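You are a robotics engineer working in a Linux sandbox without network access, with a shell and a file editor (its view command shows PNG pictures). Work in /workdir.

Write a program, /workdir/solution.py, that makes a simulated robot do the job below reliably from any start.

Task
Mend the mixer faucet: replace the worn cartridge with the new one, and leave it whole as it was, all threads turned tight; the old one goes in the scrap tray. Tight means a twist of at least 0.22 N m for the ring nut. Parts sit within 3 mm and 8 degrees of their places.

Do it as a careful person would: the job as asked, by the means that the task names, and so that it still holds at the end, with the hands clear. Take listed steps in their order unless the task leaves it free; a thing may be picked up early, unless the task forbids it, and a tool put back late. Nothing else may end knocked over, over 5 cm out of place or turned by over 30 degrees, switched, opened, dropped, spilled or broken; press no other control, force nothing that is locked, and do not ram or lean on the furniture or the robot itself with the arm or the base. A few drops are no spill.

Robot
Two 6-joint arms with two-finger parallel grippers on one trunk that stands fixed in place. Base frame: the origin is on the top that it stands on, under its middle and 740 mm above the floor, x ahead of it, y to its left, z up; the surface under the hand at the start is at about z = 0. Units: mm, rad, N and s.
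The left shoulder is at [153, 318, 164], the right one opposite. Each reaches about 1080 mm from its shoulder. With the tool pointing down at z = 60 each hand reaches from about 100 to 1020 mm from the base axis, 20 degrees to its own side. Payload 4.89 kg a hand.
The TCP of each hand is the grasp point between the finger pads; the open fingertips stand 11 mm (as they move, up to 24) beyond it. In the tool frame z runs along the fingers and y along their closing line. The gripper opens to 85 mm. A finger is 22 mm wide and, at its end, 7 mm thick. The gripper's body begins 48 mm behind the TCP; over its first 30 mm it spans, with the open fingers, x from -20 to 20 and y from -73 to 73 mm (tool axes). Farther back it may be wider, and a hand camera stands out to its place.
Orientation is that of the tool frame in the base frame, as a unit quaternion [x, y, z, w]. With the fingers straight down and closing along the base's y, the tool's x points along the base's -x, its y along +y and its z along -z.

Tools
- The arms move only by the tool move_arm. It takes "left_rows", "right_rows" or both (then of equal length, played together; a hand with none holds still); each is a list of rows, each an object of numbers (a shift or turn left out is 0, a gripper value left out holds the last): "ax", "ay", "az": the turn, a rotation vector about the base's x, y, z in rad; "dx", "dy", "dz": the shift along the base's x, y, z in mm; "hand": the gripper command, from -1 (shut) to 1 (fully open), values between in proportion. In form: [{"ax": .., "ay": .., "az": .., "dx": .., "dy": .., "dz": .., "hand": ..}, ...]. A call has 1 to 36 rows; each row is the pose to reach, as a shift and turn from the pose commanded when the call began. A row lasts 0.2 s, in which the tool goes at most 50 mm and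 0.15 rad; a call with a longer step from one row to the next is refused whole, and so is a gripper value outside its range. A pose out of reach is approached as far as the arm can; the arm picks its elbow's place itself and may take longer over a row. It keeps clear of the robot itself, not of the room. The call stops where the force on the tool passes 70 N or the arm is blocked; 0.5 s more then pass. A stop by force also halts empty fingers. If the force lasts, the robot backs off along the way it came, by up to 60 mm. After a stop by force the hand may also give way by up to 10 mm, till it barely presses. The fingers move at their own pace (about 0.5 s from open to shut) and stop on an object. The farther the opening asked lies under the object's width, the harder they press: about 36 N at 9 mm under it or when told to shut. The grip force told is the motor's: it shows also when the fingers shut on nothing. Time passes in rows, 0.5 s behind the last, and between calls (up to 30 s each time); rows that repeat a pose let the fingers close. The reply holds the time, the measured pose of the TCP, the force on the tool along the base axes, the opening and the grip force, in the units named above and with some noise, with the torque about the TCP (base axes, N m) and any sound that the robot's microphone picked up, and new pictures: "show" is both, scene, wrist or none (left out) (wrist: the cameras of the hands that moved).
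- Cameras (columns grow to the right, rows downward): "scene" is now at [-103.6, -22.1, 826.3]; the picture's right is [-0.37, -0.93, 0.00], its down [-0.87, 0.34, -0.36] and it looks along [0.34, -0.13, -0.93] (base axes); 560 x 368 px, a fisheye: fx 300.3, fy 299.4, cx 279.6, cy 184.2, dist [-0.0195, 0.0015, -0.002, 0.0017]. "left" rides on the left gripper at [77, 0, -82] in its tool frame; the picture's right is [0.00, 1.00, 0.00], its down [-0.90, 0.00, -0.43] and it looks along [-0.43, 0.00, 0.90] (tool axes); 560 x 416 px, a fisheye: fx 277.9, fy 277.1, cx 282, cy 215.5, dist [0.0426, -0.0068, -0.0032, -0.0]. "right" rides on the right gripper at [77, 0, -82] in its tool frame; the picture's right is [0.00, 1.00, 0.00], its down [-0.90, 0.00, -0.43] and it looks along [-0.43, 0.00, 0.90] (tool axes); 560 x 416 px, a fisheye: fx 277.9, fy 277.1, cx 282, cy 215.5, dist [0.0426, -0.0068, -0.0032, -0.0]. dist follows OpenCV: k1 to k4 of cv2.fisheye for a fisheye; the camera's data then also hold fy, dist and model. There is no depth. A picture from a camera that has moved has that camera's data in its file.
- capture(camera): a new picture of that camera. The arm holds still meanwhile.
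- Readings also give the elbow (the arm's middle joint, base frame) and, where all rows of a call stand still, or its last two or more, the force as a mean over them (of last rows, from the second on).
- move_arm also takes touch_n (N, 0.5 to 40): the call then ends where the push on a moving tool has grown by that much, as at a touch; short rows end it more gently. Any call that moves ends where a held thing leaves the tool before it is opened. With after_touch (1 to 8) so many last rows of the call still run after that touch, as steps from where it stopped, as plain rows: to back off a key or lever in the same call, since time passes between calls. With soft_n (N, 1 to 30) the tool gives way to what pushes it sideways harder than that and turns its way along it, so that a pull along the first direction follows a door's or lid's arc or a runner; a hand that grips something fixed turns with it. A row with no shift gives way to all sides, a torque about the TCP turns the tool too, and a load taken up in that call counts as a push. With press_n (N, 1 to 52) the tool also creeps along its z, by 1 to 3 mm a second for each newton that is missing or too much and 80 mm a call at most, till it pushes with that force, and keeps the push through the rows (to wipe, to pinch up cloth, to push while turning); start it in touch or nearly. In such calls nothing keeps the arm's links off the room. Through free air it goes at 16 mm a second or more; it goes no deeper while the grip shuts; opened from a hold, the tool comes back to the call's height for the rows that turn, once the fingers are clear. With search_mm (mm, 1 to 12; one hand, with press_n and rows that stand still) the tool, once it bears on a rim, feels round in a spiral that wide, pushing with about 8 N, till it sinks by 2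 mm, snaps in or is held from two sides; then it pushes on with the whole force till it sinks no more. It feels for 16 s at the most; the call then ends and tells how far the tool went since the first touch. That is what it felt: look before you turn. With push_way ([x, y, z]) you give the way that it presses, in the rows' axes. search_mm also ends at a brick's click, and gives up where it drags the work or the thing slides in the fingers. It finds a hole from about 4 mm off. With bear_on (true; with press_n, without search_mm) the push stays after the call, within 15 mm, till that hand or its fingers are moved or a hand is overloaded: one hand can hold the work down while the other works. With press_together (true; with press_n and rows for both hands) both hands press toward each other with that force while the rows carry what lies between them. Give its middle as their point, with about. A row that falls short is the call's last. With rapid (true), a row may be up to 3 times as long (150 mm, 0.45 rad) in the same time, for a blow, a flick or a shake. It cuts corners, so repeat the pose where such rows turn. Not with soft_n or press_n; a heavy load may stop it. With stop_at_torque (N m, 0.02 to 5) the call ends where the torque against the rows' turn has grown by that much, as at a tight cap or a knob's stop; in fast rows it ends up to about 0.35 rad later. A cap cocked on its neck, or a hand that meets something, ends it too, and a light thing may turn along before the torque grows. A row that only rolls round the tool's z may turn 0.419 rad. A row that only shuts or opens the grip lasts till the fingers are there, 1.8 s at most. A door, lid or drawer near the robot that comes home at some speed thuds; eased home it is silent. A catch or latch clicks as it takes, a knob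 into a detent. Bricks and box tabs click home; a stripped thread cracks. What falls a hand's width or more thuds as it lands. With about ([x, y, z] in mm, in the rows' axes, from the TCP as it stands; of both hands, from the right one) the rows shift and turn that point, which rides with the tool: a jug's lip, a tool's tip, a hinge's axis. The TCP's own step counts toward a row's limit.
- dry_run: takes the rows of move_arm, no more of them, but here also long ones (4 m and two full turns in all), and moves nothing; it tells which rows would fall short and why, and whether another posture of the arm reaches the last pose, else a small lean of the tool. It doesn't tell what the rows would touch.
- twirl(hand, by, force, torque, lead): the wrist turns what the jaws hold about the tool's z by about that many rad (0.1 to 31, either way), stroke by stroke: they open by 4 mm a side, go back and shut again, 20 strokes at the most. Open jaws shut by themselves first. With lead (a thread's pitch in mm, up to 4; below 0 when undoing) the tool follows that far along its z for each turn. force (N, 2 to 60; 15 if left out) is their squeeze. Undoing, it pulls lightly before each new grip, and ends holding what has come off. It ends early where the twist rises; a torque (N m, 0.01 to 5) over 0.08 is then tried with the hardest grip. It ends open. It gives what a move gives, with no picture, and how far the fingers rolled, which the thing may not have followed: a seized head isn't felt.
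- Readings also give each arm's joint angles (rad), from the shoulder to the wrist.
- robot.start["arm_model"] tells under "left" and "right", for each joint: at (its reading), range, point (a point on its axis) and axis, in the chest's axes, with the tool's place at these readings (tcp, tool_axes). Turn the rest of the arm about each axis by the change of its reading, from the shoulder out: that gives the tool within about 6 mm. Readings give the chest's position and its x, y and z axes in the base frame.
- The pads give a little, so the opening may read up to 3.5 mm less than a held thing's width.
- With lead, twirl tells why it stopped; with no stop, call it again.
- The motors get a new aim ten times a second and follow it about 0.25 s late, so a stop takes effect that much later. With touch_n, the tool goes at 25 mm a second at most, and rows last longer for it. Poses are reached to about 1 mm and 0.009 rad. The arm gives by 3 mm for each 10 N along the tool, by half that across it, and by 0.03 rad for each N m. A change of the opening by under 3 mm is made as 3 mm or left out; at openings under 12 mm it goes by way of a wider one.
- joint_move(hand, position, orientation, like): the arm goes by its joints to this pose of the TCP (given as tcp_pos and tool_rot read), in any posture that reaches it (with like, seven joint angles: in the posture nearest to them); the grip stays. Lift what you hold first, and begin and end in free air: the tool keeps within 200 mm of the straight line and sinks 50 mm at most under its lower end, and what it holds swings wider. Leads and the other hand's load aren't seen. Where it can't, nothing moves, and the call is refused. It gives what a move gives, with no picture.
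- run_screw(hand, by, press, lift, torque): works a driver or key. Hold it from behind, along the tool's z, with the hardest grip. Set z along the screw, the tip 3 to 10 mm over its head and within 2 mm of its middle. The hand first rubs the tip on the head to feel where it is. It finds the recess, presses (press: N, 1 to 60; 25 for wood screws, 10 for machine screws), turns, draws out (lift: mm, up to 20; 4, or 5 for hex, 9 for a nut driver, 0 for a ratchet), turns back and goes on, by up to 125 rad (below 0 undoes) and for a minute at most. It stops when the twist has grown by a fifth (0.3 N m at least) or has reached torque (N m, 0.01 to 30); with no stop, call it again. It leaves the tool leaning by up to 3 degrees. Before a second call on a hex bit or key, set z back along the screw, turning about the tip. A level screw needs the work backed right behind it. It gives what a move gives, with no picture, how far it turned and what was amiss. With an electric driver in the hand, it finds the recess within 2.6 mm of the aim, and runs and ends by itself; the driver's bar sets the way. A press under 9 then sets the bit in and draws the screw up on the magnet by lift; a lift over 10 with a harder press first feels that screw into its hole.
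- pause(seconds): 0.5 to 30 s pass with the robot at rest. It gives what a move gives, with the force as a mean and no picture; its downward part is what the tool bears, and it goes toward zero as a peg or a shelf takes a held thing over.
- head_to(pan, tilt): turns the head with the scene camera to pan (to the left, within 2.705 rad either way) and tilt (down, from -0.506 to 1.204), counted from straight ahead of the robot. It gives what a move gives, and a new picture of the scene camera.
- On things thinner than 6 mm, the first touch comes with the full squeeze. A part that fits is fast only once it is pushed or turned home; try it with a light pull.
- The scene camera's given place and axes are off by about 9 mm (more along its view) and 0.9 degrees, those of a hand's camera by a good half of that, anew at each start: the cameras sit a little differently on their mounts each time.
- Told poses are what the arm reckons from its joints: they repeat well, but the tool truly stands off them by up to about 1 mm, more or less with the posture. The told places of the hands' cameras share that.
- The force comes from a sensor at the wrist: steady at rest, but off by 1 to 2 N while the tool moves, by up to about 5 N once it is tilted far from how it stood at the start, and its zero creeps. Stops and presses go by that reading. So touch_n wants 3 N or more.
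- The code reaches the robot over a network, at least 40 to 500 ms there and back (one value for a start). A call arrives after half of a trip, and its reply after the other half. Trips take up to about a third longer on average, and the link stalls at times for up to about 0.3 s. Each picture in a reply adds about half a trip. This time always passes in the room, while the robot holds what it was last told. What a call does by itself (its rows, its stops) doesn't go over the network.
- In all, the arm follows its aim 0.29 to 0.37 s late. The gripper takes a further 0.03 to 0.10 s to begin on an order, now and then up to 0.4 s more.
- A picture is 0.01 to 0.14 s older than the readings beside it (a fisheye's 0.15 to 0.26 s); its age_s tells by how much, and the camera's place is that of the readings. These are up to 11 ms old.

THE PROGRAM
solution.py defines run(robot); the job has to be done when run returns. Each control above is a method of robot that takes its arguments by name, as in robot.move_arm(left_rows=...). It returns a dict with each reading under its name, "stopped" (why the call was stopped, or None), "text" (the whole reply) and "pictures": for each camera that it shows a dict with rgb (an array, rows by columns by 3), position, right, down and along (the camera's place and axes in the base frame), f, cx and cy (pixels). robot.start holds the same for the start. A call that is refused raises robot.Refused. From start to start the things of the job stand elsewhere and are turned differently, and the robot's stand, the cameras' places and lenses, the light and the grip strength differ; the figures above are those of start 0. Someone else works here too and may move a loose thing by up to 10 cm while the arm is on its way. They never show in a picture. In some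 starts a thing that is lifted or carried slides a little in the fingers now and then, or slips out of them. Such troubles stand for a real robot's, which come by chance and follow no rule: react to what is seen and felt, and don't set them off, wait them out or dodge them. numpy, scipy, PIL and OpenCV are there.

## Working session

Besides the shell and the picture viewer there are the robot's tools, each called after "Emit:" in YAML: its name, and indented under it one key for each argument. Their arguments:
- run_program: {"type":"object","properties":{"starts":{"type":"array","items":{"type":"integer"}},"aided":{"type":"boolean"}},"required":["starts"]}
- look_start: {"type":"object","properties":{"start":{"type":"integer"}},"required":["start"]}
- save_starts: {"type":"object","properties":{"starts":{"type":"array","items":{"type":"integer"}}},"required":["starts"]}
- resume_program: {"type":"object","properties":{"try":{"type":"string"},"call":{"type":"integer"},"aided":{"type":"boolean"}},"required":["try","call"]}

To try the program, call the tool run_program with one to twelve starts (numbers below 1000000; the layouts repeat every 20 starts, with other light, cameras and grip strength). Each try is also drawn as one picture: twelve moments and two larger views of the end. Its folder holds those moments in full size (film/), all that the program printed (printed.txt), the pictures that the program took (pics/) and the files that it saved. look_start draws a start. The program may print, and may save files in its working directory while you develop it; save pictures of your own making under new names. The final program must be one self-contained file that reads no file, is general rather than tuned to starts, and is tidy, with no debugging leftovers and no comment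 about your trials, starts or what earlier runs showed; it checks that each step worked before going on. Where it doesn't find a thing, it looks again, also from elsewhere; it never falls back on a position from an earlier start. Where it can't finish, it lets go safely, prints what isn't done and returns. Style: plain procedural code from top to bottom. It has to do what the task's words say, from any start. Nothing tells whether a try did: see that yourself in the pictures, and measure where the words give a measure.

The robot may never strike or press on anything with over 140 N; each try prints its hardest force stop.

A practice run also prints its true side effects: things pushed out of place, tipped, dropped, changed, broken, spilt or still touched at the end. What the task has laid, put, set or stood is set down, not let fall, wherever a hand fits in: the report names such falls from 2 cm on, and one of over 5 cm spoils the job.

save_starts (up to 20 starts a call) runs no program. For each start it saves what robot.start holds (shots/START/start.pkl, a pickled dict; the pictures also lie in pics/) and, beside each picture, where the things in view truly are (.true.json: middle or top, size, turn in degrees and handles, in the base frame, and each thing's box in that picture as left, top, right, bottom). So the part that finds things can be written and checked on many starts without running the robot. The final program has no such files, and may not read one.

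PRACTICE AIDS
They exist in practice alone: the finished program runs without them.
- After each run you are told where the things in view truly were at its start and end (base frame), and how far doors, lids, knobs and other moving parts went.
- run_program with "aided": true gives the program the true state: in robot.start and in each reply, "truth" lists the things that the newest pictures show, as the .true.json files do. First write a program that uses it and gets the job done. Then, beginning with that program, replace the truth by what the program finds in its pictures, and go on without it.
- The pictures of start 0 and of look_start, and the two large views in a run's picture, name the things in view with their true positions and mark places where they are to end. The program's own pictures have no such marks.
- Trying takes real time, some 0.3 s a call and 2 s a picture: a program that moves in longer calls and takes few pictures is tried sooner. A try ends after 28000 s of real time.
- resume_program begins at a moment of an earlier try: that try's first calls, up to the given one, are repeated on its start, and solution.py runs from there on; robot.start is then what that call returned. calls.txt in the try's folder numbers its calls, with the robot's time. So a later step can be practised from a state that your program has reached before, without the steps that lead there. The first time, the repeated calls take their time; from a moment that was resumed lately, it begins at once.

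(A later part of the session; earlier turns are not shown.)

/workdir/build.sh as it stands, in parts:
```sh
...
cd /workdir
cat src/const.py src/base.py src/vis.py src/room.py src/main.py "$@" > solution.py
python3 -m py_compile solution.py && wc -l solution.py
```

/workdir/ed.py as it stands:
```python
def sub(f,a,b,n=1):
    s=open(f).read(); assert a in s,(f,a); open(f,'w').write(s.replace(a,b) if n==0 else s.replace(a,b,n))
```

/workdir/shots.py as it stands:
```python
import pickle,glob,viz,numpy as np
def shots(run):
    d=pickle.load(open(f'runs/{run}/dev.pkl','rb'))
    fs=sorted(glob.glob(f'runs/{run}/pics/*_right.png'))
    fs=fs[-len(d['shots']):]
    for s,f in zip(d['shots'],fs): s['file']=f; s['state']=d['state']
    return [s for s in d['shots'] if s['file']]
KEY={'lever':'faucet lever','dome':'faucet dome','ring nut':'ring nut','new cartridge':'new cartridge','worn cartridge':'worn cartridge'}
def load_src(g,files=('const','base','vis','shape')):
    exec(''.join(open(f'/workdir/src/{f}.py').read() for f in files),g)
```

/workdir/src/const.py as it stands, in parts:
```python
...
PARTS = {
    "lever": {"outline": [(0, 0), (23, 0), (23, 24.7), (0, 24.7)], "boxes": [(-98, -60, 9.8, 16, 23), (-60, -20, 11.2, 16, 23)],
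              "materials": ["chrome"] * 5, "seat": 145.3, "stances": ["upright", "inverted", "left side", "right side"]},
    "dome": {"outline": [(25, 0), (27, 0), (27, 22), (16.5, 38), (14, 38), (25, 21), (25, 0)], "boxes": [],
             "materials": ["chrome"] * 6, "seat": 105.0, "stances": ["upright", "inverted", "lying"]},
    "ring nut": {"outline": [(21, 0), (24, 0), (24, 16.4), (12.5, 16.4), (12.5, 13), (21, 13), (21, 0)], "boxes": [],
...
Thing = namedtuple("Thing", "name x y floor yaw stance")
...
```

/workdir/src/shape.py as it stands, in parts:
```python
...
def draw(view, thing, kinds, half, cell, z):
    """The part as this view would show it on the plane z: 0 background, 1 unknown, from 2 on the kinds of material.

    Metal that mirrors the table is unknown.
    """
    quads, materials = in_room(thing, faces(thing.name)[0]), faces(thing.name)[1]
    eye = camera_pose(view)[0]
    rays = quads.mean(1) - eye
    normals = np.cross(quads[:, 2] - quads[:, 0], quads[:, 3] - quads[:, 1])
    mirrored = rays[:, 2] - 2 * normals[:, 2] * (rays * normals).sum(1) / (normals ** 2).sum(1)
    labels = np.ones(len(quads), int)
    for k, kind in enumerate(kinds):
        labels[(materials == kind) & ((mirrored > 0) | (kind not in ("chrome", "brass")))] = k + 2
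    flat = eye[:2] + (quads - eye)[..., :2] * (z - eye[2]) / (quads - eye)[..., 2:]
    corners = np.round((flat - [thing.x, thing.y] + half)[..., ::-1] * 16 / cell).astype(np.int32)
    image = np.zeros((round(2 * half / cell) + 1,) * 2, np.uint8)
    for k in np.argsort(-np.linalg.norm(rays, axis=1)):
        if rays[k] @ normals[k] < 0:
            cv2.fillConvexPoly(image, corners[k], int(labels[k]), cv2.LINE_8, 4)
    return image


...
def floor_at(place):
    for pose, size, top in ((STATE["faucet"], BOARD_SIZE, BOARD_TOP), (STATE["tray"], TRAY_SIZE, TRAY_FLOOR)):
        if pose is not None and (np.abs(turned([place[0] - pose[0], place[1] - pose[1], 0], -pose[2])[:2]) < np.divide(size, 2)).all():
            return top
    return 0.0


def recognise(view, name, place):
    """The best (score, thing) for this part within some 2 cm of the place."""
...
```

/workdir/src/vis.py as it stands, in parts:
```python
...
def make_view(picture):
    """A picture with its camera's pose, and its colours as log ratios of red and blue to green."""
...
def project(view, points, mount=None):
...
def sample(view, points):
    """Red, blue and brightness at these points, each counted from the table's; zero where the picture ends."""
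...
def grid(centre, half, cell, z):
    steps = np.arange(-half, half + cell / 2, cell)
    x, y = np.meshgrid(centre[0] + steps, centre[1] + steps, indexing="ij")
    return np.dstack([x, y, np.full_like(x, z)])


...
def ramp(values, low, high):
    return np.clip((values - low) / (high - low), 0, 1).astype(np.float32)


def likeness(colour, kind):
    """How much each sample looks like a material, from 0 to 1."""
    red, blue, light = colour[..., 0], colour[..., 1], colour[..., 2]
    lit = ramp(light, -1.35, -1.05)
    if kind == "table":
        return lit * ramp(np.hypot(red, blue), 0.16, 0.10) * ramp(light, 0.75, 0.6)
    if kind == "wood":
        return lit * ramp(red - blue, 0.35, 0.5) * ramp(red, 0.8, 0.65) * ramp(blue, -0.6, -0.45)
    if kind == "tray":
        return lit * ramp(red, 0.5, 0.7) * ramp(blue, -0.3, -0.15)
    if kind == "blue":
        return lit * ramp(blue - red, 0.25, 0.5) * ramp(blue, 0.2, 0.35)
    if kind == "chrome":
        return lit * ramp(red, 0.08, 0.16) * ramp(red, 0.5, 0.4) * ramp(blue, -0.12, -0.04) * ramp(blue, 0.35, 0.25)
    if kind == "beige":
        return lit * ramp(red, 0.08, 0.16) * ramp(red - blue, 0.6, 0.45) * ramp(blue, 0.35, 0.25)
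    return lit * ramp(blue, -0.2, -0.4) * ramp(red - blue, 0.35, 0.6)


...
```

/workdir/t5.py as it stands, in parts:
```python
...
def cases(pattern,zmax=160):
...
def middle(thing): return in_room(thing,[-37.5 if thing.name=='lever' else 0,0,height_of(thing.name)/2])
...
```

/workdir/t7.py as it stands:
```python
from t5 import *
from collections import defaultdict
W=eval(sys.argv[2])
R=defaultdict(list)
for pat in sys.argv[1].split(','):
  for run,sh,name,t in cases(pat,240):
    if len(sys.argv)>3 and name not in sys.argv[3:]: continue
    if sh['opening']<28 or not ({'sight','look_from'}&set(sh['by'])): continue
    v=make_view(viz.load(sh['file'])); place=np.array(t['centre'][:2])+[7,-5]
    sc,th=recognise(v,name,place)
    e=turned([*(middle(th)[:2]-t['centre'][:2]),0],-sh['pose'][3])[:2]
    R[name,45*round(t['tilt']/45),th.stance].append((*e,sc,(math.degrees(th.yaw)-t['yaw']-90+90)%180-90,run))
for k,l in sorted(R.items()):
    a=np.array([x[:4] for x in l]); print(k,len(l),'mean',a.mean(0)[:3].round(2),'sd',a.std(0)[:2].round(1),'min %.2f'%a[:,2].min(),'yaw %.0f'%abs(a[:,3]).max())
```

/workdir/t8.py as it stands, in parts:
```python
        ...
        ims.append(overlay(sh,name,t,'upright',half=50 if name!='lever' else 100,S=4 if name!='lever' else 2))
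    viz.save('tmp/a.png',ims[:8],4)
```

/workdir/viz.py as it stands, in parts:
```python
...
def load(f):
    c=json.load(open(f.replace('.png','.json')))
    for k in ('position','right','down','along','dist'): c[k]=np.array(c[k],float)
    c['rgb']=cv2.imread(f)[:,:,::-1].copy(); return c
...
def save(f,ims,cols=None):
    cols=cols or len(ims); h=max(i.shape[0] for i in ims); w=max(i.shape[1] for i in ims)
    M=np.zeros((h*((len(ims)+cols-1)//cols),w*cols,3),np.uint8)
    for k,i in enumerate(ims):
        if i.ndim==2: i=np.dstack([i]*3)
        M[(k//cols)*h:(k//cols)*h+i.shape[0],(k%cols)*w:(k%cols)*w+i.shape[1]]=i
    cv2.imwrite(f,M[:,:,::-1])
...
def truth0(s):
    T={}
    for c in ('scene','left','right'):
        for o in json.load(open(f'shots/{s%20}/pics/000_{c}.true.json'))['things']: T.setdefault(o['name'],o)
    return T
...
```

```bash
cd /workdir && sed -i 's/^W=eval(sys.argv\[2\])/import t5; t5.W=eval(sys.argv[2])/' t7.py && export OMP_NUM_THREADS=1 && (python3 t7.py '015_*,016_*' '(0.3,2,1,10)' > tmp/o1.txt &  python3 t7.py '015_*,016_*' '(0.15,2,0.5,14)' > tmp/o2.txt; wait); cat tmp/o1.txt; echo; cat tmp/o2.txt
```

```text
('dome', 0, 'lying') 16 mean [-8.81 -0.07  0.55] sd [1.5 3.3] min 0.53 yaw 81
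('dome', 0, 'upright') 9 mean [-0.56  0.11  0.52] sd [0.7 0.8] min 0.50 yaw 3
('dome', 180, 'inverted') 2 mean [ 0.75 -0.    0.56] sd [0.3 1. ] min 0.54 yaw 36
('dome', 180, 'lying') 2 mean [-18.03 -10.77   0.52] sd [17.  14.2] min 0.51 yaw 29
('lever', 0, 'upright') 29 mean [-1.6   0.12  0.9 ] sd [1.  0.7] min 0.88 yaw 1
('lever', 180, 'inverted') 6 mean [-0.8  -0.3   0.92] sd [0.7 0.5] min 0.90 yaw 1
('new cartridge', 0, 'upright') 23 mean [-1.17 -0.14  0.84] sd [0.9 0.7] min 0.79 yaw 15
('new cartridge', 90, 'lying') 17 mean [-0.24  0.18  0.83] sd [1.2 1.1] min 0.74 yaw 90
('ring nut', 0, 'inverted') 1 mean [-3.18 -0.35  0.31] sd [0. 0.] min 0.31 yaw 41
('ring nut', 0, 'lying') 7 mean [-23.99  -6.8    0.51] sd [2.4 1.4] min 0.47 yaw 69
('ring nut', 0, 'upright') 24 mean [-1.3   0.02  0.79] sd [0.9 0.7] min 0.53 yaw 66
('ring nut', 180, 'inverted') 2 mean [-0.5  -0.5   0.89] sd [0.  0.5] min 0.89 yaw 75
('worn cartridge', 0, 'lying') 2 mean [ 6.71 16.17  0.57] sd [1.3 1.1] min 0.56 yaw 79
('worn cartridge', 0, 'upright') 9 mean [0.48 0.04 0.66] sd [0.8 0.3] min 0.56 yaw 45
('worn cartridge', 90, 'lying') 12 mean [-0.08 -0.    0.91] sd [0.7 0.7] min 0.83 yaw 3

('dome', 0, 'upright') 25 mean [-0.06  0.06  0.66] sd [0.9 0.8] min 0.60 yaw 42
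('dome', 180, 'inverted') 3 mean [ 0.5  -0.    0.62] sd [0.4 0.8] min 0.51 yaw 85
('dome', 180, 'lying') 1 mean [-35.     0.95   0.56] sd [0. 0.] min 0.56 yaw 27
('lever', 0, 'upright') 29 mean [-1.6   0.12  0.9 ] sd [1.  0.7] min 0.88 yaw 1
('lever', 180, 'inverted') 6 mean [-0.83 -0.36  0.93] sd [0.7 0.4] min 0.91 yaw 1
('new cartridge', 0, 'upright') 23 mean [-1.17 -0.14  0.85] sd [0.9 0.7] min 0.80 yaw 15
('new cartridge', 90, 'lying') 17 mean [-0.18  0.15  0.83] sd [1.1 1.1] min 0.74 yaw 90
('ring nut', 0, 'inverted') 1 mean [-3.18 -0.35  0.31] sd [0. 0.] min 0.31 yaw 41
('ring nut', 0, 'lying') 7 mean [-23.84  -6.75   0.52] sd [2.6 1.4] min 0.47 yaw 70
('ring nut', 0, 'upright') 24 mean [-1.24  0.02  0.8 ] sd [0.9 0.6] min 0.53 yaw 66
('ring nut', 180, 'inverted') 2 mean [-0.5  -0.5   0.92] sd [0.  0.5] min 0.92 yaw 75
('worn cartridge', 0, 'lying') 2 mean [ 6.14 15.7   0.58] sd [1.5 0.9] min 0.57 yaw 82
('worn cartridge', 0, 'upright') 9 mean [0.44 0.   0.67] sd [0.8 0.3] min 0.58 yaw 45
('worn cartridge', 90, 'lying') 12 mean [-0.04 -0.    0.9 ] sd [0.7 0.7] min 0.83 yaw 3
```

```bash
cd /workdir && cat > t12.py <<'E'
from t8 import *
import t5; t5.W=(0.15,2,0.5,14)
ims=[];maps=[];n={}
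for pat in ('015_*','016_*'):
  for run,sh,name,t in cases(pat,240):
    if sh['opening']<28 or not ({'sight','look_from'}&set(sh['by'])) or name in('lever','new cartridge'): continue
    v=make_view(viz.load(sh['file'])); place=np.array(t['centre'][:2])+[7,-5]
    sc,th=recognise(v,name,place)
    if sc<0.62 and n.get((name,run),0)<1:
        n[name,run]=1
        P=grid(t['centre'],45,0.45,20); c=viz.load(sh['file']); m=project(v,P).astype(np.float32)
        im=cv2.remap(c['rgb'],m[...,0],m[...,1],cv2.INTER_LINEAR)
        cv2.putText(im,'%s %s %.2f'%(run[-2:],th.stance,sc),(2,14),0,0.5,(255,255,0),1)
        L=np.uint8(255*likeness(sample(v,P),PARTS[name]['materials'][0]))
        ims.append(np.vstack([im,np.dstack([L]*3)]))
viz.save('tmp/a.png',ims[:16],8)
E
python3 t12.py
```

```text
(no output)
```

View /workdir/tmp/a.png

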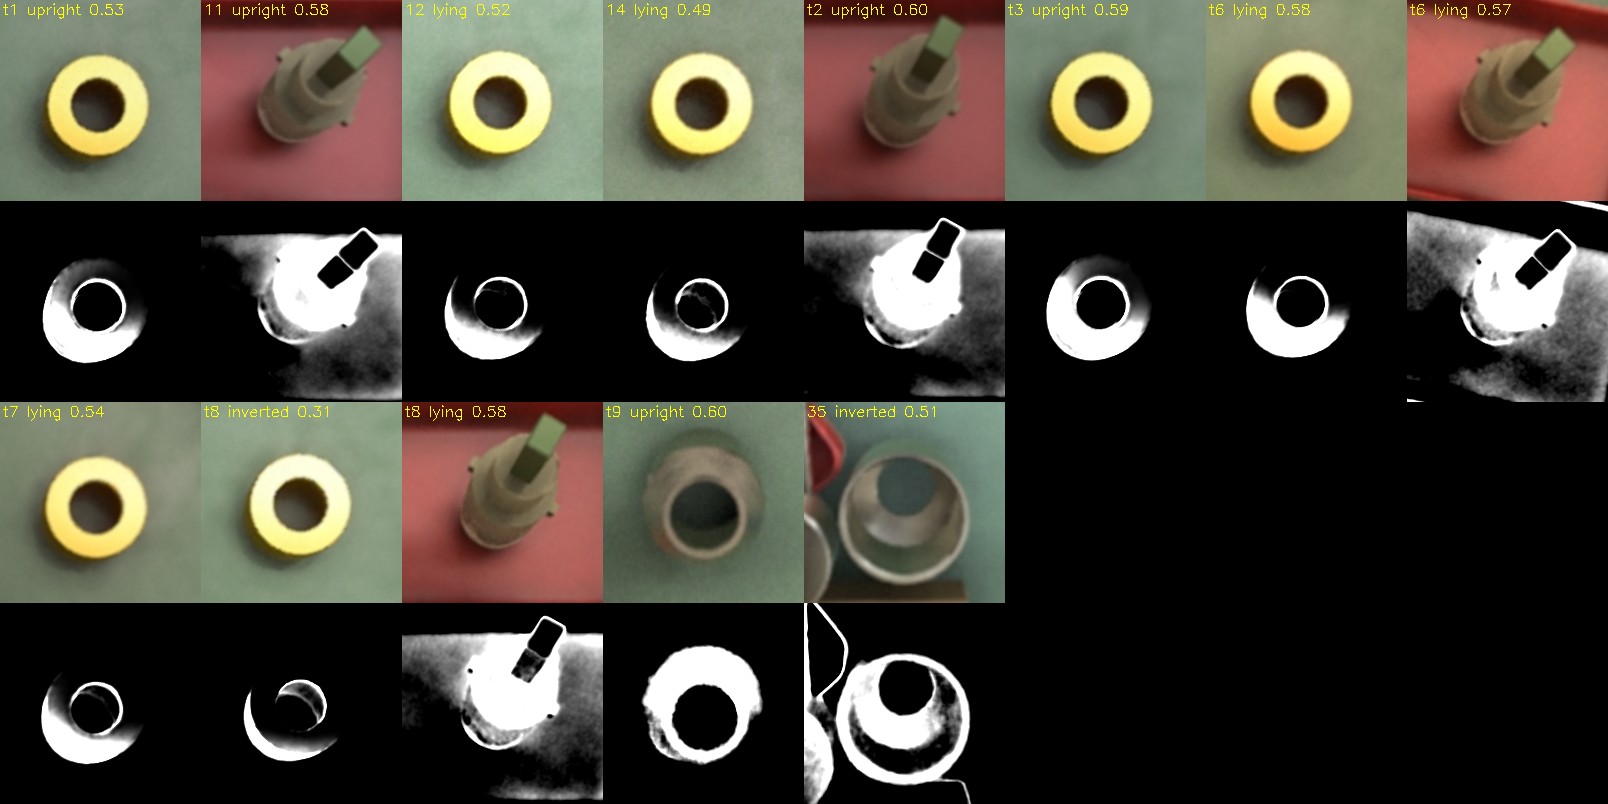

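```bash
cd /workdir && cat > t13.py <<'E'
from t8 import *
import matplotlib; matplotlib.use('Agg'); import matplotlib.pyplot as plt
from collections import defaultdict
D=defaultdict(list); rng=np.random.default_rng(0)
def add(k,v,n=120):
    if len(v): D[k].append(v[rng.integers(len(v),size=n)])
for pat in ('015_*','016_*'):
  for run,sh,name,t in cases(pat,240):
    if sh['opening']<28 or not ({'sight','look_from'}&set(sh['by'])): continue
    if t['tilt']>5 and not (t['tilt']>175 or 'worn' in name): continue
    v=make_view(viz.load(sh['file']))
    stance='upright' if t['tilt']<5 else 'inverted' if t['tilt']>175 else 'lying'
    if stance=='lying':
        import t5; t5.W=(0.15,2,0.5,14); th=recognise(v,name,t['centre'][:2])[1]
    else:
        th=Thing(name,0,0,floor_at(t['centre']),math.radians(t['yaw']+90),stance)
        d=np.array(t['centre'][:2])-middle(th)[:2]; th=th._replace(x=d[0],y=d[1])
    kinds=list(dict.fromkeys(k for k in PARTS[name]['materials'] if k))
    L=draw(v,th,kinds,110,1.0,20); C=sample(v,grid((th.x,th.y),110,1.0,20))
    for k,kind in enumerate(kinds): add(kind+(' stem' if kind=='brass' and k else ''),C[ndimage.binary_erosion(L==k+2,iterations=2)])
    far=~ndimage.binary_dilation(L>0,iterations=5); near=ndimage.binary_dilation(L>0,iterations=16)
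    add('tray' if th.floor==4 else 'table',C[far&near])
fig,ax=plt.subplots(1,2,figsize=(18,9))
for k,col in (('table','g'),('tray','r'),('chrome','gray'),('brass','gold'),('brass stem','orange'),('blue','b'),('beige','k')):
    a=np.concatenate(D[k]); ax[0].plot(a[:,0],a[:,1],'.',ms=2,color=col,label=k); ax[1].plot(a[:,1],a[:,2],'.',ms=2,color=col)
ax[0].set_xlim(-.8,1.3);ax[0].set_ylim(-1.5,1.2);ax[0].legend();ax[0].grid();ax[1].grid();ax[1].set_xlim(-1.5,1.2);ax[1].set_ylim(-2.2,1.2);plt.tight_layout();plt.savefig('tmp/a.png',dpi=85)
E
python3 t13.py
```

```text
Traceback (most recent call last):
  File "/workdir/t13.py", line 2, in <module>
    import matplotlib; matplotlib.use('Agg'); import matplotlib.pyplot as plt
    ^^^^^^^^^^^^^^^^^
ModuleNotFoundError: No module named 'matplotlib'
```

View /workdir/tmp/a.png

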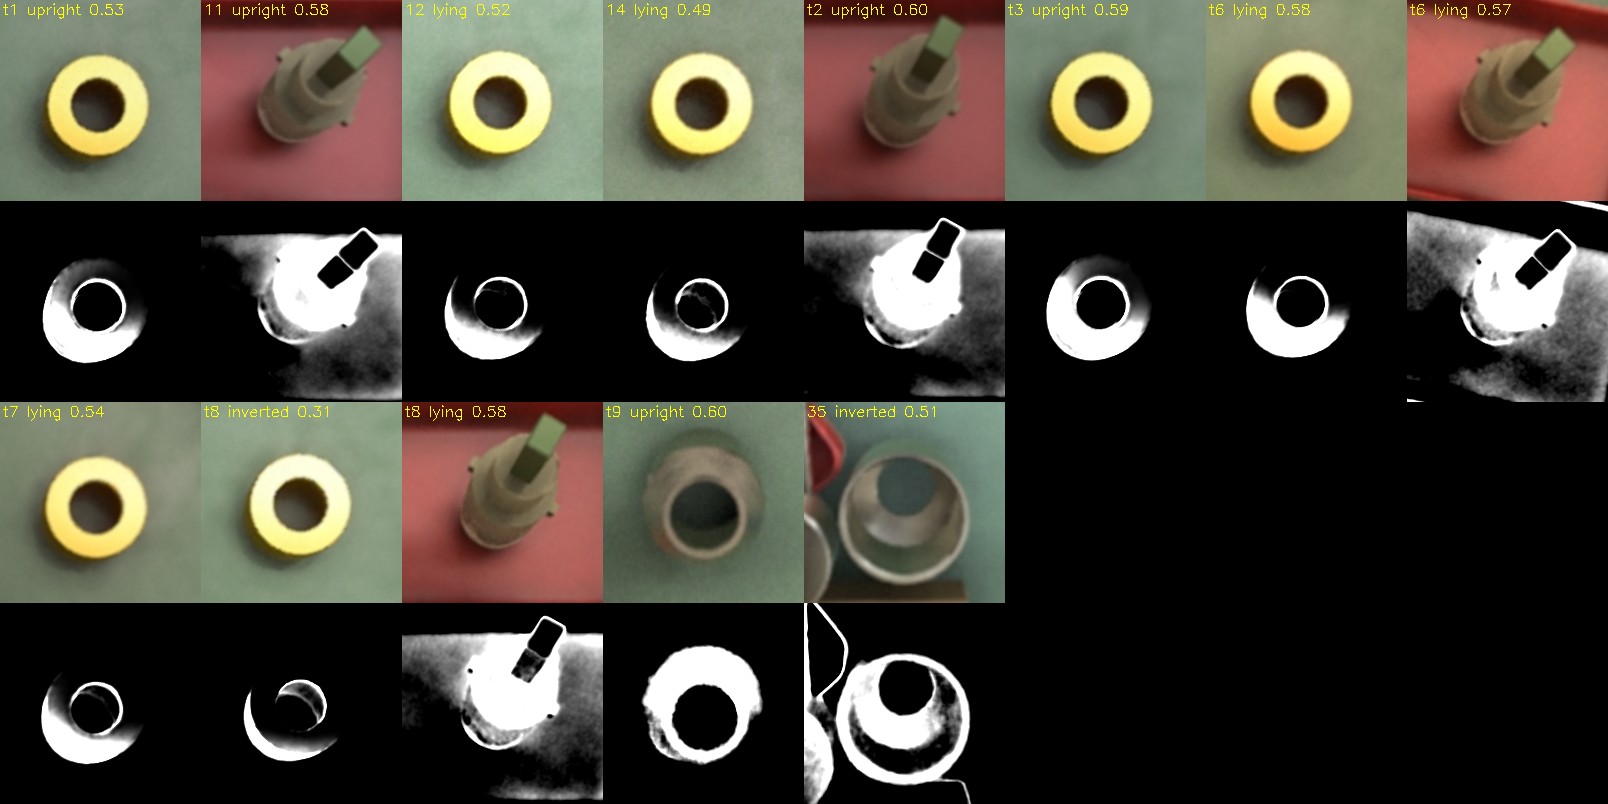

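```bash
cd /workdir && python3 - <<'E'
s=open('t13.py').read()
s=s.replace("import matplotlib; matplotlib.use('Agg'); import matplotlib.pyplot as plt\n","")
s=s[:s.index('fig,ax=')]+'''
def plot(i,j,xr,yr):
    im=np.full((760,760,3),255,np.uint8)
    f=lambda x,y:(int((x-xr[0])/(xr[1]-xr[0])*760),int(760-(y-yr[0])/(yr[1]-yr[0])*760))
    for g in np.arange(-2.2,1.5,0.2):
        cv2.line(im,f(g,-3),f(g,3),(220,220,220));cv2.line(im,f(-3,g),f(3,g),(220,220,220))
        cv2.putText(im,'%.1f'%g,(f(g,0)[0]-10,755),0,0.4,(0,0,0));cv2.putText(im,'%.1f'%g,(0,f(0,g)[1]+4),0,0.4,(0,0,0))
    for k,col in (('tray',(255,0,0)),('chrome',(150,150,150)),('brass',(230,200,0)),('brass stem',(255,120,0)),('blue',(0,0,255)),('table',(0,170,0)),('beige',(0,0,0))):
        for p in np.concatenate(D[k])[::2]: cv2.circle(im,f(p[i],p[j]),1,col,-1)
    return im
viz.save('tmp/c.png',[plot(0,1,(-.8,1.3),(-1.3,1.0)),plot(1,2,(-1.3,1.0),(-1.8,1.1))])
'''
open('t13.py','w').write(s)
E
python3 t13.py
```

```text
(no output)
```

View /workdir/tmp/c.png

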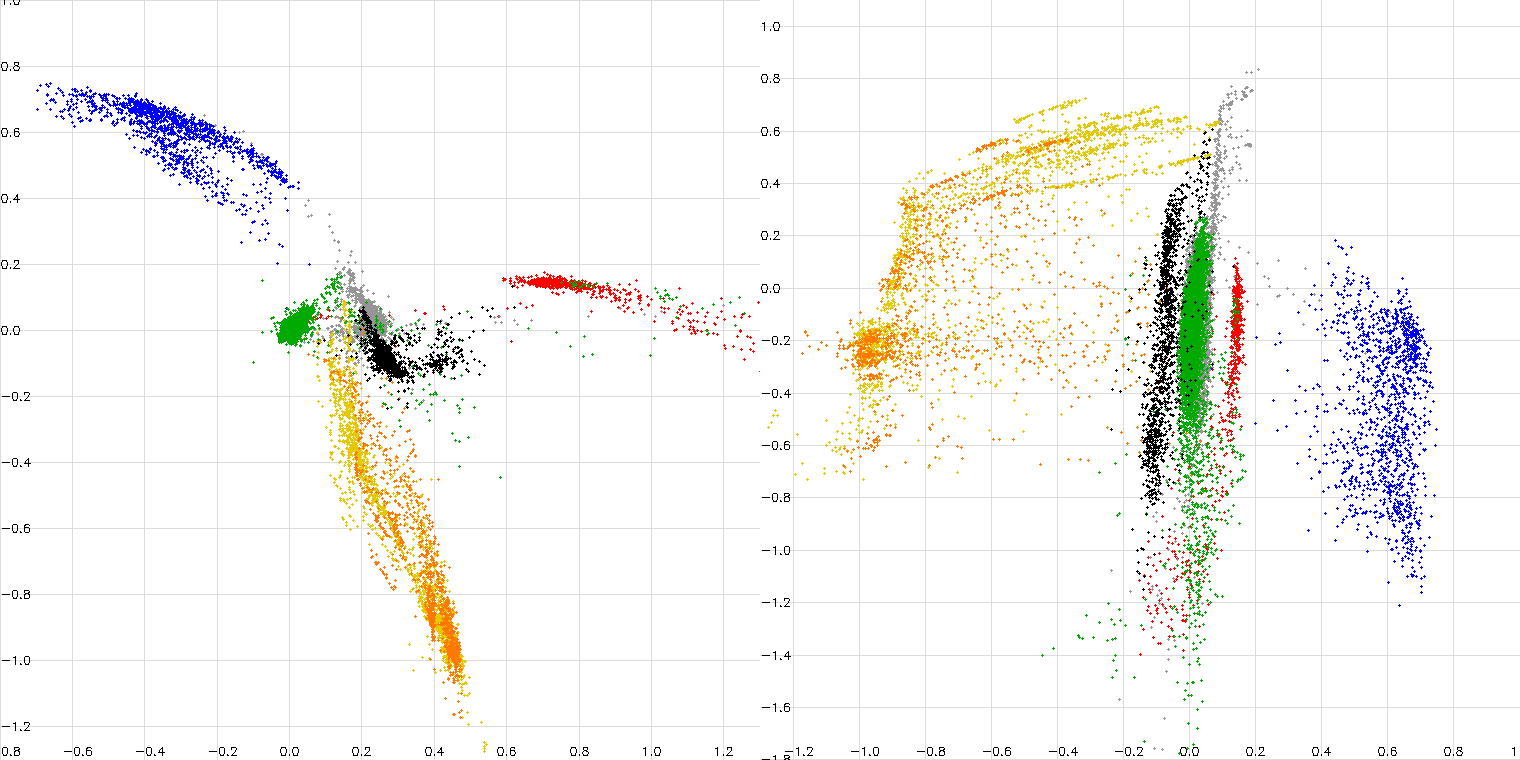

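```bash
cd /workdir && python3 - <<'E'
from ed import sub
sub('src/vis.py','''        return lit * ramp(red, 0.08, 0.16) * ramp(red - blue, 0.6, 0.45) * ramp(blue, 0.35, 0.25)
    return lit * ramp(blue, -0.2, -0.4) * ramp(red - blue, 0.35, 0.6)''','''        return lit * ramp(red, 0.1, 0.18) * ramp(red, 0.6, 0.5) * ramp(blue, -0.25, -0.17) * ramp(blue, 0.13, 0.07)
    glare = ramp(light, 0.28, 0.4) * ramp(blue, 0.14, 0.08)
    return lit * ramp(red + 0.35 * blue, 0.32, 0.24) * np.maximum(ramp(blue, -0.2, -0.4), glare)''')
sub('src/shape.py','''    rays = quads.mean(1) - eye
''','''    rays = quads.mean(1) - eye
    distances = np.linalg.norm(rays, axis=1)
''')
sub('src/shape.py','(mirrored > 0)','(mirrored > W[4] * distances)')
sub('src/shape.py','np.argsort(-np.linalg.norm(rays, axis=1))','np.argsort(-distances)')
E
export OMP_NUM_THREADS=1 && (python3 t7.py '015_*,016_*' '(0.15,2,0.5,14,-0.35)' dome 'ring nut' 'worn cartridge' > tmp/o1.txt &  python3 t7.py '015_*,016_*' '(0.15,2,0.5,14,-0.6)' dome 'ring nut' 'new cartridge' lever > tmp/o2.txt; wait); cat tmp/o1.txt; echo; cat tmp/o2.txt
```

```text
('dome', 0, 'upright') 25 mean [0.88 0.04 0.86] sd [0.9 0.8] min 0.84 yaw 42
('dome', 180, 'inverted') 4 mean [-0.   -0.    0.65] sd [0.8 0.7] min 0.55 yaw 85
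('ring nut', 0, 'upright') 32 mean [-1.    0.02  0.88] sd [0.8 0.7] min 0.84 yaw 66
('ring nut', 180, 'inverted') 2 mean [-0.5  -0.5   0.92] sd [0.  0.5] min 0.91 yaw 75
('worn cartridge', 0, 'upright') 11 mean [0.21 0.03 0.86] sd [0.7 0.6] min 0.82 yaw 45
('worn cartridge', 90, 'lying') 12 mean [-0.04  0.04  0.9 ] sd [0.7 0.7] min 0.85 yaw 3

('dome', 0, 'upright') 25 mean [0.52 0.04 0.84] sd [0.9 0.8] min 0.81 yaw 42
('dome', 180, 'inverted') 4 mean [-0.25 -0.    0.64] sd [0.6 0.7] min 0.58 yaw 85
('lever', 0, 'upright') 29 mean [-1.6   0.12  0.9 ] sd [1.  0.7] min 0.88 yaw 1
('lever', 180, 'inverted') 6 mean [-0.83 -0.36  0.93] sd [0.7 0.4] min 0.91 yaw 1
('new cartridge', 0, 'upright') 23 mean [-1.06 -0.16  0.85] sd [0.8 0.7] min 0.82 yaw 14
('new cartridge', 90, 'lying') 17 mean [-0.12  0.12  0.84] sd [1.  1.1] min 0.78 yaw 90
('ring nut', 0, 'upright') 32 mean [-1.    0.02  0.88] sd [0.8 0.7] min 0.84 yaw 66
('ring nut', 180, 'inverted') 2 mean [-0.5  -0.5   0.92] sd [0.  0.5] min 0.91 yaw 75
```

```bash
cd /workdir && for k in "touch new" "touch ring" "touch dome" "touch lever" "search" "press new" "press ring" "press dome" "press lever" "FIT new" "FIT ring" "FIT dome" "FIT lever" "set down"; do echo "$k: $(grep -h "^## $k" runs/015*/log.txt | awk '{printf "%s ", $NF}')"; done; grep -h "^## search" runs/015*/log.txt | sort | uniq -c | head; grep -c snap runs/015*/log.txt | tr '\n' ' '; grep -n "\"lever\"" runs/015_start0/solution.py | head -3; python3 - <<'E'
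import viz
for s in range(20):
    T=viz.truth0(s); g=lambda n:(T[n]['centre'][:2],T[n]['yaw']) if n in T else None
    print(s,g('faucet dome'),g('scrap tray'),g('new cartridge'),g('leaflet'))
print(T['leaflet'])
E
```

```text
touch new: 29.90 30.30 29.70 22.10 30.40 35.50 30.40 30.30 31.90 31.90 31.10 
touch ring: 8.90 4.30 5.30 5.40 4.70 4.50 14.40 4.40 4.40 4.50 
touch dome: 22.10 5.10 0.90 1.40 1.50 0.90 4.30 1.60 1.20 1.30 
touch lever: 7.40 4.40 17.30 4.10 18.80 19.00 18.90 4.50 18.10 
search: -0.10 -0.50 0.40 -0.30 0.40 4.20 0.20 0.30 -0.30 4.20 0.40 4.80 4.50 0.70 4.40 0.40 0.00 4.10 
press new: -0.10 0.30 -0.40 -0.10 0.20 0.20 -0.30 0.20 0.50 0.30 -0.20 
press ring: 8.80 4.30 5.30 5.30 4.70 4.50 4.80 4.40 4.40 4.50 
press dome: -0.40 4.90 0.70 1.10 1.30 0.70 3.20 1.30 0.90 1.10 
press lever: 6.10 4.40 4.20 4.00 4.20 4.50 4.40 4.50 4.10 
FIT new: -1.37 -0.97 -0.97 -0.67 -0.87 -0.37 -0.47 -0.77 -0.67 -0.67 -0.77 
FIT ring: 0.10 0.50 0.40 0.50 0.40 0.60 0.50 0.50 0.70 0.30 
FIT dome: -0.60 -1.10 -1.00 -0.20 -0.30 -0.10 -0.30 -0.00 -0.00 -0.50 
FIT lever: -0.27 0.13 0.13 0.23 0.13 0.03 0.53 0.43 -0.07 
set down: -1.40 0.10 1.10 0.70 -1.20 0.40 -1.00 0.00 -1.20 -0.50 1.30 0.00 -1.00 -0.20 0.70 0.30 -1.10 0.50 -0.10 0.10 -0.60 -0.10 -1.60 0.00 -1.00 0.20 -0.30 4.10 -1.00 1.50 -0.50 2.60 -1.00 0.50 0.90 1.00 -0.90 -0.20 -0.70 0.30 -1.20 0.40 -0.80 0.00 
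      1 ## search dome -0.50
      1 ## search lever 4.10
      2 ## search lever 4.20
      1 ## search lever 4.40
      1 ## search lever 4.50
      1 ## search new cartridge -0.10
      2 ## search new cartridge -0.30
      1 ## search new cartridge 0.00
      1 ## search new cartridge 0.20
      1 ## search new cartridge 0.30
runs/015_start0/log.txt:0 runs/015_start1/log.txt:1 runs/015_start10/log.txt:1 runs/015_start11/log.txt:1 runs/015_start12/log.txt:1 runs/015_start14/log.txt:1 runs/015_start2/log.txt:0 runs/015_start3/log.txt:1 runs/015_start6/log.txt:1 runs/015_start7/log.txt:1 runs/015_start8/log.txt:1 runs/015_start9/log.txt:1 36:    "lever": {"width": 45.5, "grip": 23.0, "height": 28.5, "seat": 141.5, "radius": 23.0, "probe": 0.0},
386:    return block((-98 if name == "lever" else -half, half), (-half, half), PARTS[name]["height"] + 4, pose)
505:    yaw = hand_yaws(place, STATE["faucet"][2], 2 * math.pi if name == "lever" else math.pi / 12)[0]
0 ([270.0, 180.0], -90.0) ([300.0, -20.0], -90.0) ([98.0, 8.0], -36.0) ([556.0, 459.0], -99.0)
1 ([370.0, 130.0], -90.0) ([400.0, -70.0], -90.0) ([95.0, -2.0], -102.0) ([662.0, 187.0], -97.0)
2 ([270.0, 80.0], -90.0) ([300.0, -120.0], -90.0) ([84.0, -15.0], 176.0) ([487.0, 216.0], -70.0)
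3 ([370.0, 80.0], -90.0) None ([107.0, -103.0], 100.0) ([656.0, 310.0], -86.0)
4 ([370.0, 130.0], -90.0) ([400.0, -70.0], -90.0) ([194.0, 24.0], -19.0) ([677.0, 332.0], -93.0)
5 ([370.0, 30.0], -90.0) ([400.0, -170.0], -90.0) ([300.0, -124.0], 176.0) ([604.0, 166.0], -79.0)
6 ([370.0, 80.0], -90.0) ([370.0, -124.0], -102.0) ([130.0, -90.0], 171.0) ([581.0, 314.0], -95.0)
7 ([270.0, 80.0], -90.0) ([278.0, -90.0], 45.0) ([87.0, -36.0], -24.0) ([537.0, 353.0], -97.0)
8 ([270.0, 130.0], -90.0) ([300.0, -70.0], -90.0) ([120.0, -95.0], -176.0) ([549.0, 424.0], -99.0)
9 ([370.0, 80.0], -90.0) ([331.0, -161.0], 64.0) ([261.0, -1.0], 153.0) ([602.0, 161.0], -89.0)
10 ([320.0, 180.0], -90.0) ([228.0, 28.0], -179.0) ([254.0, -77.0], 133.0) ([543.0, 437.0], -71.0)
11 ([370.0, 30.0], -90.0) ([400.0, -170.0], -90.0) ([212.0, -105.0], -63.0) ([638.0, 85.0], -96.0)
12 ([370.0, 130.0], -90.0) ([400.0, -70.0], -90.0) ([100.0, 45.0], 20.0) ([610.0, 324.0], -95.0)
13 ([220.0, 30.0], -90.0) None ([101.0, 96.0], -119.0) ([422.0, 207.0], -94.0)
14 ([320.0, 180.0], -90.0) ([314.0, -26.0], 13.0) ([119.0, 11.0], -53.0) ([597.0, 272.0], -102.0)
15 ([370.0, 30.0], -90.0) None ([262.0, -183.0], -95.0) ([664.0, 213.0], -82.0)
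16 ([370.0, 80.0], -90.0) ([400.0, -120.0], -90.0) ([131.0, -45.0], -73.0) ([646.0, 293.0], -103.0)
17 ([220.0, 180.0], -90.0) None ([54.0, 127.0], -110.0) ([461.0, 480.0], -99.0)
18 ([320.0, -20.0], -90.0) None ([154.0, -267.0], -119.0) ([571.0, 81.0], -75.0)
19 ([270.0, 80.0], -90.0) ([300.0, -120.0], -90.0) ([64.0, -89.0], -57.0) ([534.0, 354.0], -82.0)
{'name': 'leaflet', 'centre': [534.0, 354.0, 133.0], 'size': [420.0, 193.0, 265.0], 'yaw': -82.0, 'tilt': 0, 'foot_top_z': [0.0, 265.0], 'box': [155, 124, 284, 220]}
```

```bash
cd /workdir && sed -n '/lower_on/,$p' runs/015_start9/log.txt | grep -v "^## axis" | cut -c1-190 | awk 'NR<=22'; echo ...; tail -32 runs/015_start9/log.txt | cut -c1-190
```

```text
95 fit>lower_on>travel>move t=193.6 [370.2, 80.1, 216.4] y90.4 t-0.1 F[0.9, 0.0, 0.4] Tz0.01 op11.9 
96 fit>lower_on>look newcart [371.0, 81.0, 173.0] 90.0/1; faucleve [514.0, -211.0, 13.0] -89.0/0; faucdome [191.0, -120.0, 19.0] -90.0/0; worncart [327.0, -158.0, 40.0] -135.0/0; scratray [3
97 fit>lower_on>descend>move t=195.4 [370.0, 79.5, 200.1] y90.4 t0.1 F[-0.3, -0.4, -4.2] Tz0.01 op11.9 ["stopped in row 5 (right hand): the force on the tool changed by as much as was asked;
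## touch new cartridge 31.10
98 fit>lower_on>press t=201.1 [369.3, 78.3, 169.0] y90.3 t-1.4 F[0.1, 0.1, 1.0] Tz-0.01 op11.9 ['the right tool went since the first touch: [-1.0, -1.8, -29.1]', 'stopped in row 10 (right ha
## search new cartridge 0.00
99 fit>lower_on>press t=203.8 [369.8, 78.6, 168.8] y90.3 t-1.2 F[-0.7, -0.1, 14.1] Tz0.00 op11.9 
## press new cartridge -0.20
100 fit>lower_on>ease>nudge t=204.9 [369.6, 78.4, 168.9] y90.3 t-1.3 F[0.9, 1.3, 5.1] Tz0.00 op11.9 
101 fit>lower_on>set_fingers t=206.5 [369.6, 78.4, 168.8] y90.3 t-1.3 F[0.3, 0.0, 0.8] Tz0.00 op30.7 
102 fit>feel_top>move t=207.8 [368.8, 77.9, 207.5] y90.3 t-1.1 F[-0.2, -0.1, 0.1] Tz-0.02 op30.7 
103 fit>feel_top>travel>move t=211.9 [370.1, 80.2, 220.2] y180.0 t-0.1 F[0.7, -0.7, 1.3] Tz0.01 op0.0 
104 fit>feel_top>descend>move t=214.5 [369.9, 80.5, 185.3] y180.0 t-0.1 F[0.4, -0.2, 1.5] Tz-0.01 op0.0 ["stopped in row 10 (right hand): the force on the tool changed by as much as was aske
105 fit>feel_top>press t=215.9 [370.3, 81.1, 185.4] y179.9 t-0.3 F[0.7, 0.0, 1.4] Tz0.00 op0.0 ['stops so far: 1, the hardest at 70 N', 'stopped in row 4 (right hand): the force on the tool 
## top new cartridge 161.23
106 fit>feel_top>move t=217.0 [370.4, 81.1, 220.0] y180.0 t-0.1 F[0.7, 0.1, 0.3] Tz-0.01 op0.0 ['stops so far: 1, the hardest at 70 N']
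## FIT new cartridge -0.77
107 fit>look newcart [370.0, 80.0, 126.0] 90.0/0; faucleve [514.0, -211.0, 13.0] -89.0/0; ringnut [400.0, -321.0, 8.0] -67.0/0; faucdome [191.0, -120.0, 19.0] -90.0/0; worncart [327.0, -158.
108 fit>pick_up>best_pose>reachable every row is in reach
109 fit>pick_up>travel>move t=222.7 [399.5, -320.3, 120.4] y105.0 t0.2 F[0.9, -0.1, 0.9] Tz0.00 op69.9 ['stops so far: 1, the hardest at 70 N']
110 fit>pick_up>sight>look newcart [370.0, 80.0, 126.0] 90.0/0; faucleve [514.0, -211.0, 13.0] -89.0/0; ringnut [400.0, -321.0, 8.0] -67.0/0; faucdome [191.0, -120.0, 19.0] -90.0/0; worncart
## sight ring nut [400.00 -321.00 0.40]
...
181 fit>feel_top>move t=379.2 [369.2, 78.9, 214.1] y0.1 t-0.1 F[0.2, 0.7, 1.2] Tz-0.01 op27.3 ['stops so far: 1, the hardest at 70 N', 'stopped in row 3 (right hand): the held thing left the
## FIT dome -0.50
182 fit>look newcart [370.0, 80.0, 126.0] 90.0/0; faucleve [514.0, -211.0, 13.0] -89.0/0; ringnut [370.0, 80.0, 121.0] -66.0/0; faucdome [370.0, 80.0, 124.0] -90.0/0; worncart [327.0, -158.0
183 fit>pick_up>best_pose>reachable every row is in reach
184 fit>pick_up>travel>move t=383.0 [549.6, -210.4, 119.8] y0.1 t0.1 F[-0.3, 0.2, 1.1] Tz0.01 op67.3 ['stops so far: 1, the hardest at 70 N']
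185 fit>pick_up>sight>look newcart [370.0, 80.0, 126.0] 90.0/0; faucleve [514.0, -211.0, 13.0] -89.0/0; faucdome [370.0, 80.0, 124.0] -90.0/0; worncart [327.0, -158.0, 40.0] -135.0/0; scratr
## sight lever [551.49 -210.35 0.02]
186 fit>pick_up>move t=384.3 [552.2, -210.2, 110.7] y0.6 t0.1 F[-0.1, -0.2, 0.7] Tz0.01 op67.3 ['stops so far: 1, the hardest at 70 N']
187 fit>pick_up>descend>move t=388.8 [551.5, -209.9, 22.8] y0.6 t0.1 F[0.2, -0.2, 1.1] Tz0.00 op67.3 ['stops so far: 1, the hardest at 70 N']
188 fit>pick_up>set_fingers t=390.6 [551.4, -210.0, 23.0] y0.6 t0.1 F[0.8, 0.6, 1.0] Tz-0.01 op45.5 ['stops so far: 1, the hardest at 70 N']
189 fit>pick_up>move t=392.3 [551.5, -210.2, 119.6] y1.1 t0.1 F[0.6, 0.5, -0.7] Tz-0.01 op45.5 ['stops so far: 1, the hardest at 70 N']
190 fit>lower_on>travel>move t=395.9 [370.8, 80.3, 199.8] y0.2 t-0.2 F[0.0, 0.1, 0.6] Tz0.00 op45.5 ['stops so far: 1, the hardest at 70 N']
191 fit>lower_on>look newcart [370.0, 80.0, 126.0] 90.0/0; faucleve [333.0, 80.0, 189.0] -90.0/1; faucdome [370.0, 80.0, 124.0] -90.0/0; worncart [327.0, -158.0, 40.0] -135.0/0; scratray [33
192 fit>lower_on>descend>move t=397.8 [370.4, 80.1, 182.6] y0.1 t-0.1 F[0.2, 0.1, 0.2] Tz-0.02 op45.5 ['stops so far: 1, the hardest at 70 N', "stopped in row 6 (right hand): the force on th
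## touch lever 18.10
193 fit>lower_on>press t=403.6 [369.8, 80.6, 168.6] y-0.9 t-0.5 F[-0.1, -0.6, 2.5] Tz0.01 op45.5 ['the right tool went since the first touch: [-0.5, 0.4, 0.1]', 'stops so far: 1, the hardest
## search lever 4.10
194 fit>lower_on>press t=406.3 [369.9, 80.6, 168.6] y-0.9 t-0.5 F[-0.8, -2.0, 9.0] Tz0.02 op45.5 ['stops so far: 1, the hardest at 70 N']
## press lever 4.10
195 fit>lower_on>ease>nudge t=407.4 [369.8, 80.2, 168.6] y-0.9 t-0.5 F[0.9, 2.0, 4.1] Tz0.01 op45.5 ['stops so far: 1, the hardest at 70 N']
196 fit>lower_on>set_fingers t=409.4 [369.8, 80.2, 168.5] y-0.9 t-0.3 F[0.1, 0.1, 1.5] Tz-0.01 op67.9 ['stops so far: 1, the hardest at 70 N']
197 fit>feel_top>move t=410.7 [369.3, 79.7, 208.9] y-0.9 t-0.6 F[0.5, -0.1, 1.0] Tz-0.01 op67.9 ['stops so far: 1, the hardest at 70 N']
198 fit>feel_top>travel>move t=412.3 [370.5, 80.1, 220.6] y0.1 t0.1 F[0.7, 0.4, 1.5] Tz0.00 op0.0 ['stops so far: 1, the hardest at 70 N']
199 fit>feel_top>descend>move t=414.4 [370.5, 80.3, 194.2] y0.1 t-0.1 F[0.8, 0.7, 2.0] Tz0.01 op0.0 ['stops so far: 1, the hardest at 70 N', "stopped in row 8 (right hand): the force on the 
200 fit>feel_top>press t=417.1 [370.5, 80.3, 194.1] y0.1 t-0.1 F[-1.0, -1.9, 14.7] Tz0.02 op0.0 ['stops so far: 1, the hardest at 70 N']
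## top lever 169.93
201 fit>feel_top>ease>nudge t=418.2 [370.6, 80.3, 194.2] y0.1 t-0.1 F[0.1, -0.2, 6.3] Tz0.02 op0.0 ['stops so far: 1, the hardest at 70 N']
202 fit>feel_top>move t=419.4 [370.4, 80.4, 218.2] y0.1 t0.1 F[0.1, 0.5, 0.6] Tz-0.02 op0.0 ['stops so far: 1, the hardest at 70 N']
## FIT lever -0.07
203 fit>look newcart [370.0, 80.0, 126.0] 90.0/0; faucleve [332.0, 80.0, 157.0] -90.0/2; faucdome [370.0, 80.0, 124.0] -90.0/0; worncart [327.0, -158.0, 40.0] -135.0/0; scratray [331.0, -161
204 move t=421.5 [369.8, 79.8, 399.9] y0.1 t-0.1 F[0.7, 0.1, 0.4] Tz-0.01 op0.0 ['stops so far: 1, the hardest at 70 N']
205 look newcart [370.0, 80.0, 126.0] 90.0/0; faucleve [332.0, 80.0, 157.0] -90.0/2; faucdome [370.0, 80.0, 124.0] -90.0/0; worncart [327.0, -158.0, 40.0] -135.0/0
```

```bash
cd /workdir && python3 - <<'E'
import pickle,numpy as np
np.set_printoptions(suppress=True,precision=2,linewidth=150)
for s in (0,5,17):
    d=pickle.load(open(f'shots/{s}/start.pkl','rb'))
    print(s,d['left_tcp_pos'],d['left_joint angles'],d['left_elbow'],d['right_tcp_pos'])
d=pickle.load(open('shots/0/start.pkl','rb'))
for side in ('left','right'):
    m=d['arm_model'][side]
    for k,v in m.items(): print(side,k,np.array(v).tolist())
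E
cat runs/016_start20/calls.txt | head -5 | cut -c1-200
```

```text
0 [449.7, 594.4, 433.9] [-0.74, -0.178, 0.0, 1.508, 1.33, 1.571, -0.74] [9.2, 364.0, 581.9] [385.0, 50.2, 337.8]
5 [523.6, 201.7, 380.8] [0.176, 0.01, 0.0, 1.475, 1.484, 1.571, 0.176] [63.1, 412.0, 588.8] [487.0, -279.3, 361.5]
17 [490.4, 609.9, 375.4] [-0.705, -0.094, 0.0, 1.587, 1.492, 1.569, -0.705] [34.0, 388.9, 586.9] [382.1, 70.2, 414.4]
left at [-0.74037, -0.1789, 0.00017, 1.50814, 1.32994, 1.57097, -0.74054]
left range [[-2.96706, 2.96706], [-1.65806, 1.95477], [0.0, 0.0], [0.03491, 2.86234], [-1.15192, 4.76475], [-2.96706, 2.96706], [-3.05433, 3.05433]]
left point [[60.0, 420.0, 0.0], [153.1, 318.1, 0.0], [153.1, 318.1, 0.0], [8.9, 363.8, 418.3], [289.9, 620.6, 512.0], [375.6, 526.8, 512.0], [449.4, 594.4, 412.1]]
left axis [[0.0, 0.0, -1.0], [-0.6746, 0.7382, 0.0], [0.0, 0.0, 0.0], [-0.6746, 0.7382, 0.0], [0.6746, -0.7382, 0.0], [0.7382, 0.6746, 0.0006], [-0.0004, -0.0005, 1.0]]
left slides [False, False, False, False, False, False, False]
left tcp [449.5, 594.4, 270.0]
left tool_axes [[-1.0, 0.0001, -0.0004], [0.0001, 1.0, 0.0005], [0.0004, 0.0005, -1.0]]
right at [0.72902, 0.1501, 0.0, 1.43204, 1.58301, 1.56957, 0.73007]
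right range [[-2.96706, 2.96706], [-1.65806, 1.95477], [0.0, 0.0], [0.03491, 2.86234], [-1.15192, 4.76475], [-2.96706, 2.96706], [-3.05433, 3.05433]]
right point [[60.0, -420.0, 0.0], [-31.9, -317.1, 0.0], [-31.9, -317.1, 0.0], [102.7, -372.5, 420.3], [395.1, -111.4, 415.9], [310.5, -16.6, 415.9], [385.0, 50.1, 316.0]]
right axis [[0.0, 0.0, 1.0], [-0.6661, 0.7458, 0.0], [0.0, 0.0, 0.0], [-0.6661, 0.7458, 0.0], [0.6661, -0.7458, 0.0], [-0.7458, -0.6661, -0.0009], [-0.0002, 0.0016, -1.0]]
right slides [False, False, False, False, False, False, False]
right tcp [385.0, 50.4, 173.9]
right tool_axes [[-1.0, 0.0012, 0.0002], [0.0012, 1.0, 0.0016], [-0.0002, 0.0016, -1.0]]
1 4.9 s move_arm
2 7.9 s move_arm
3 8.0 s capture
4 10.2 s move_arm
5 10.3 s capture
```

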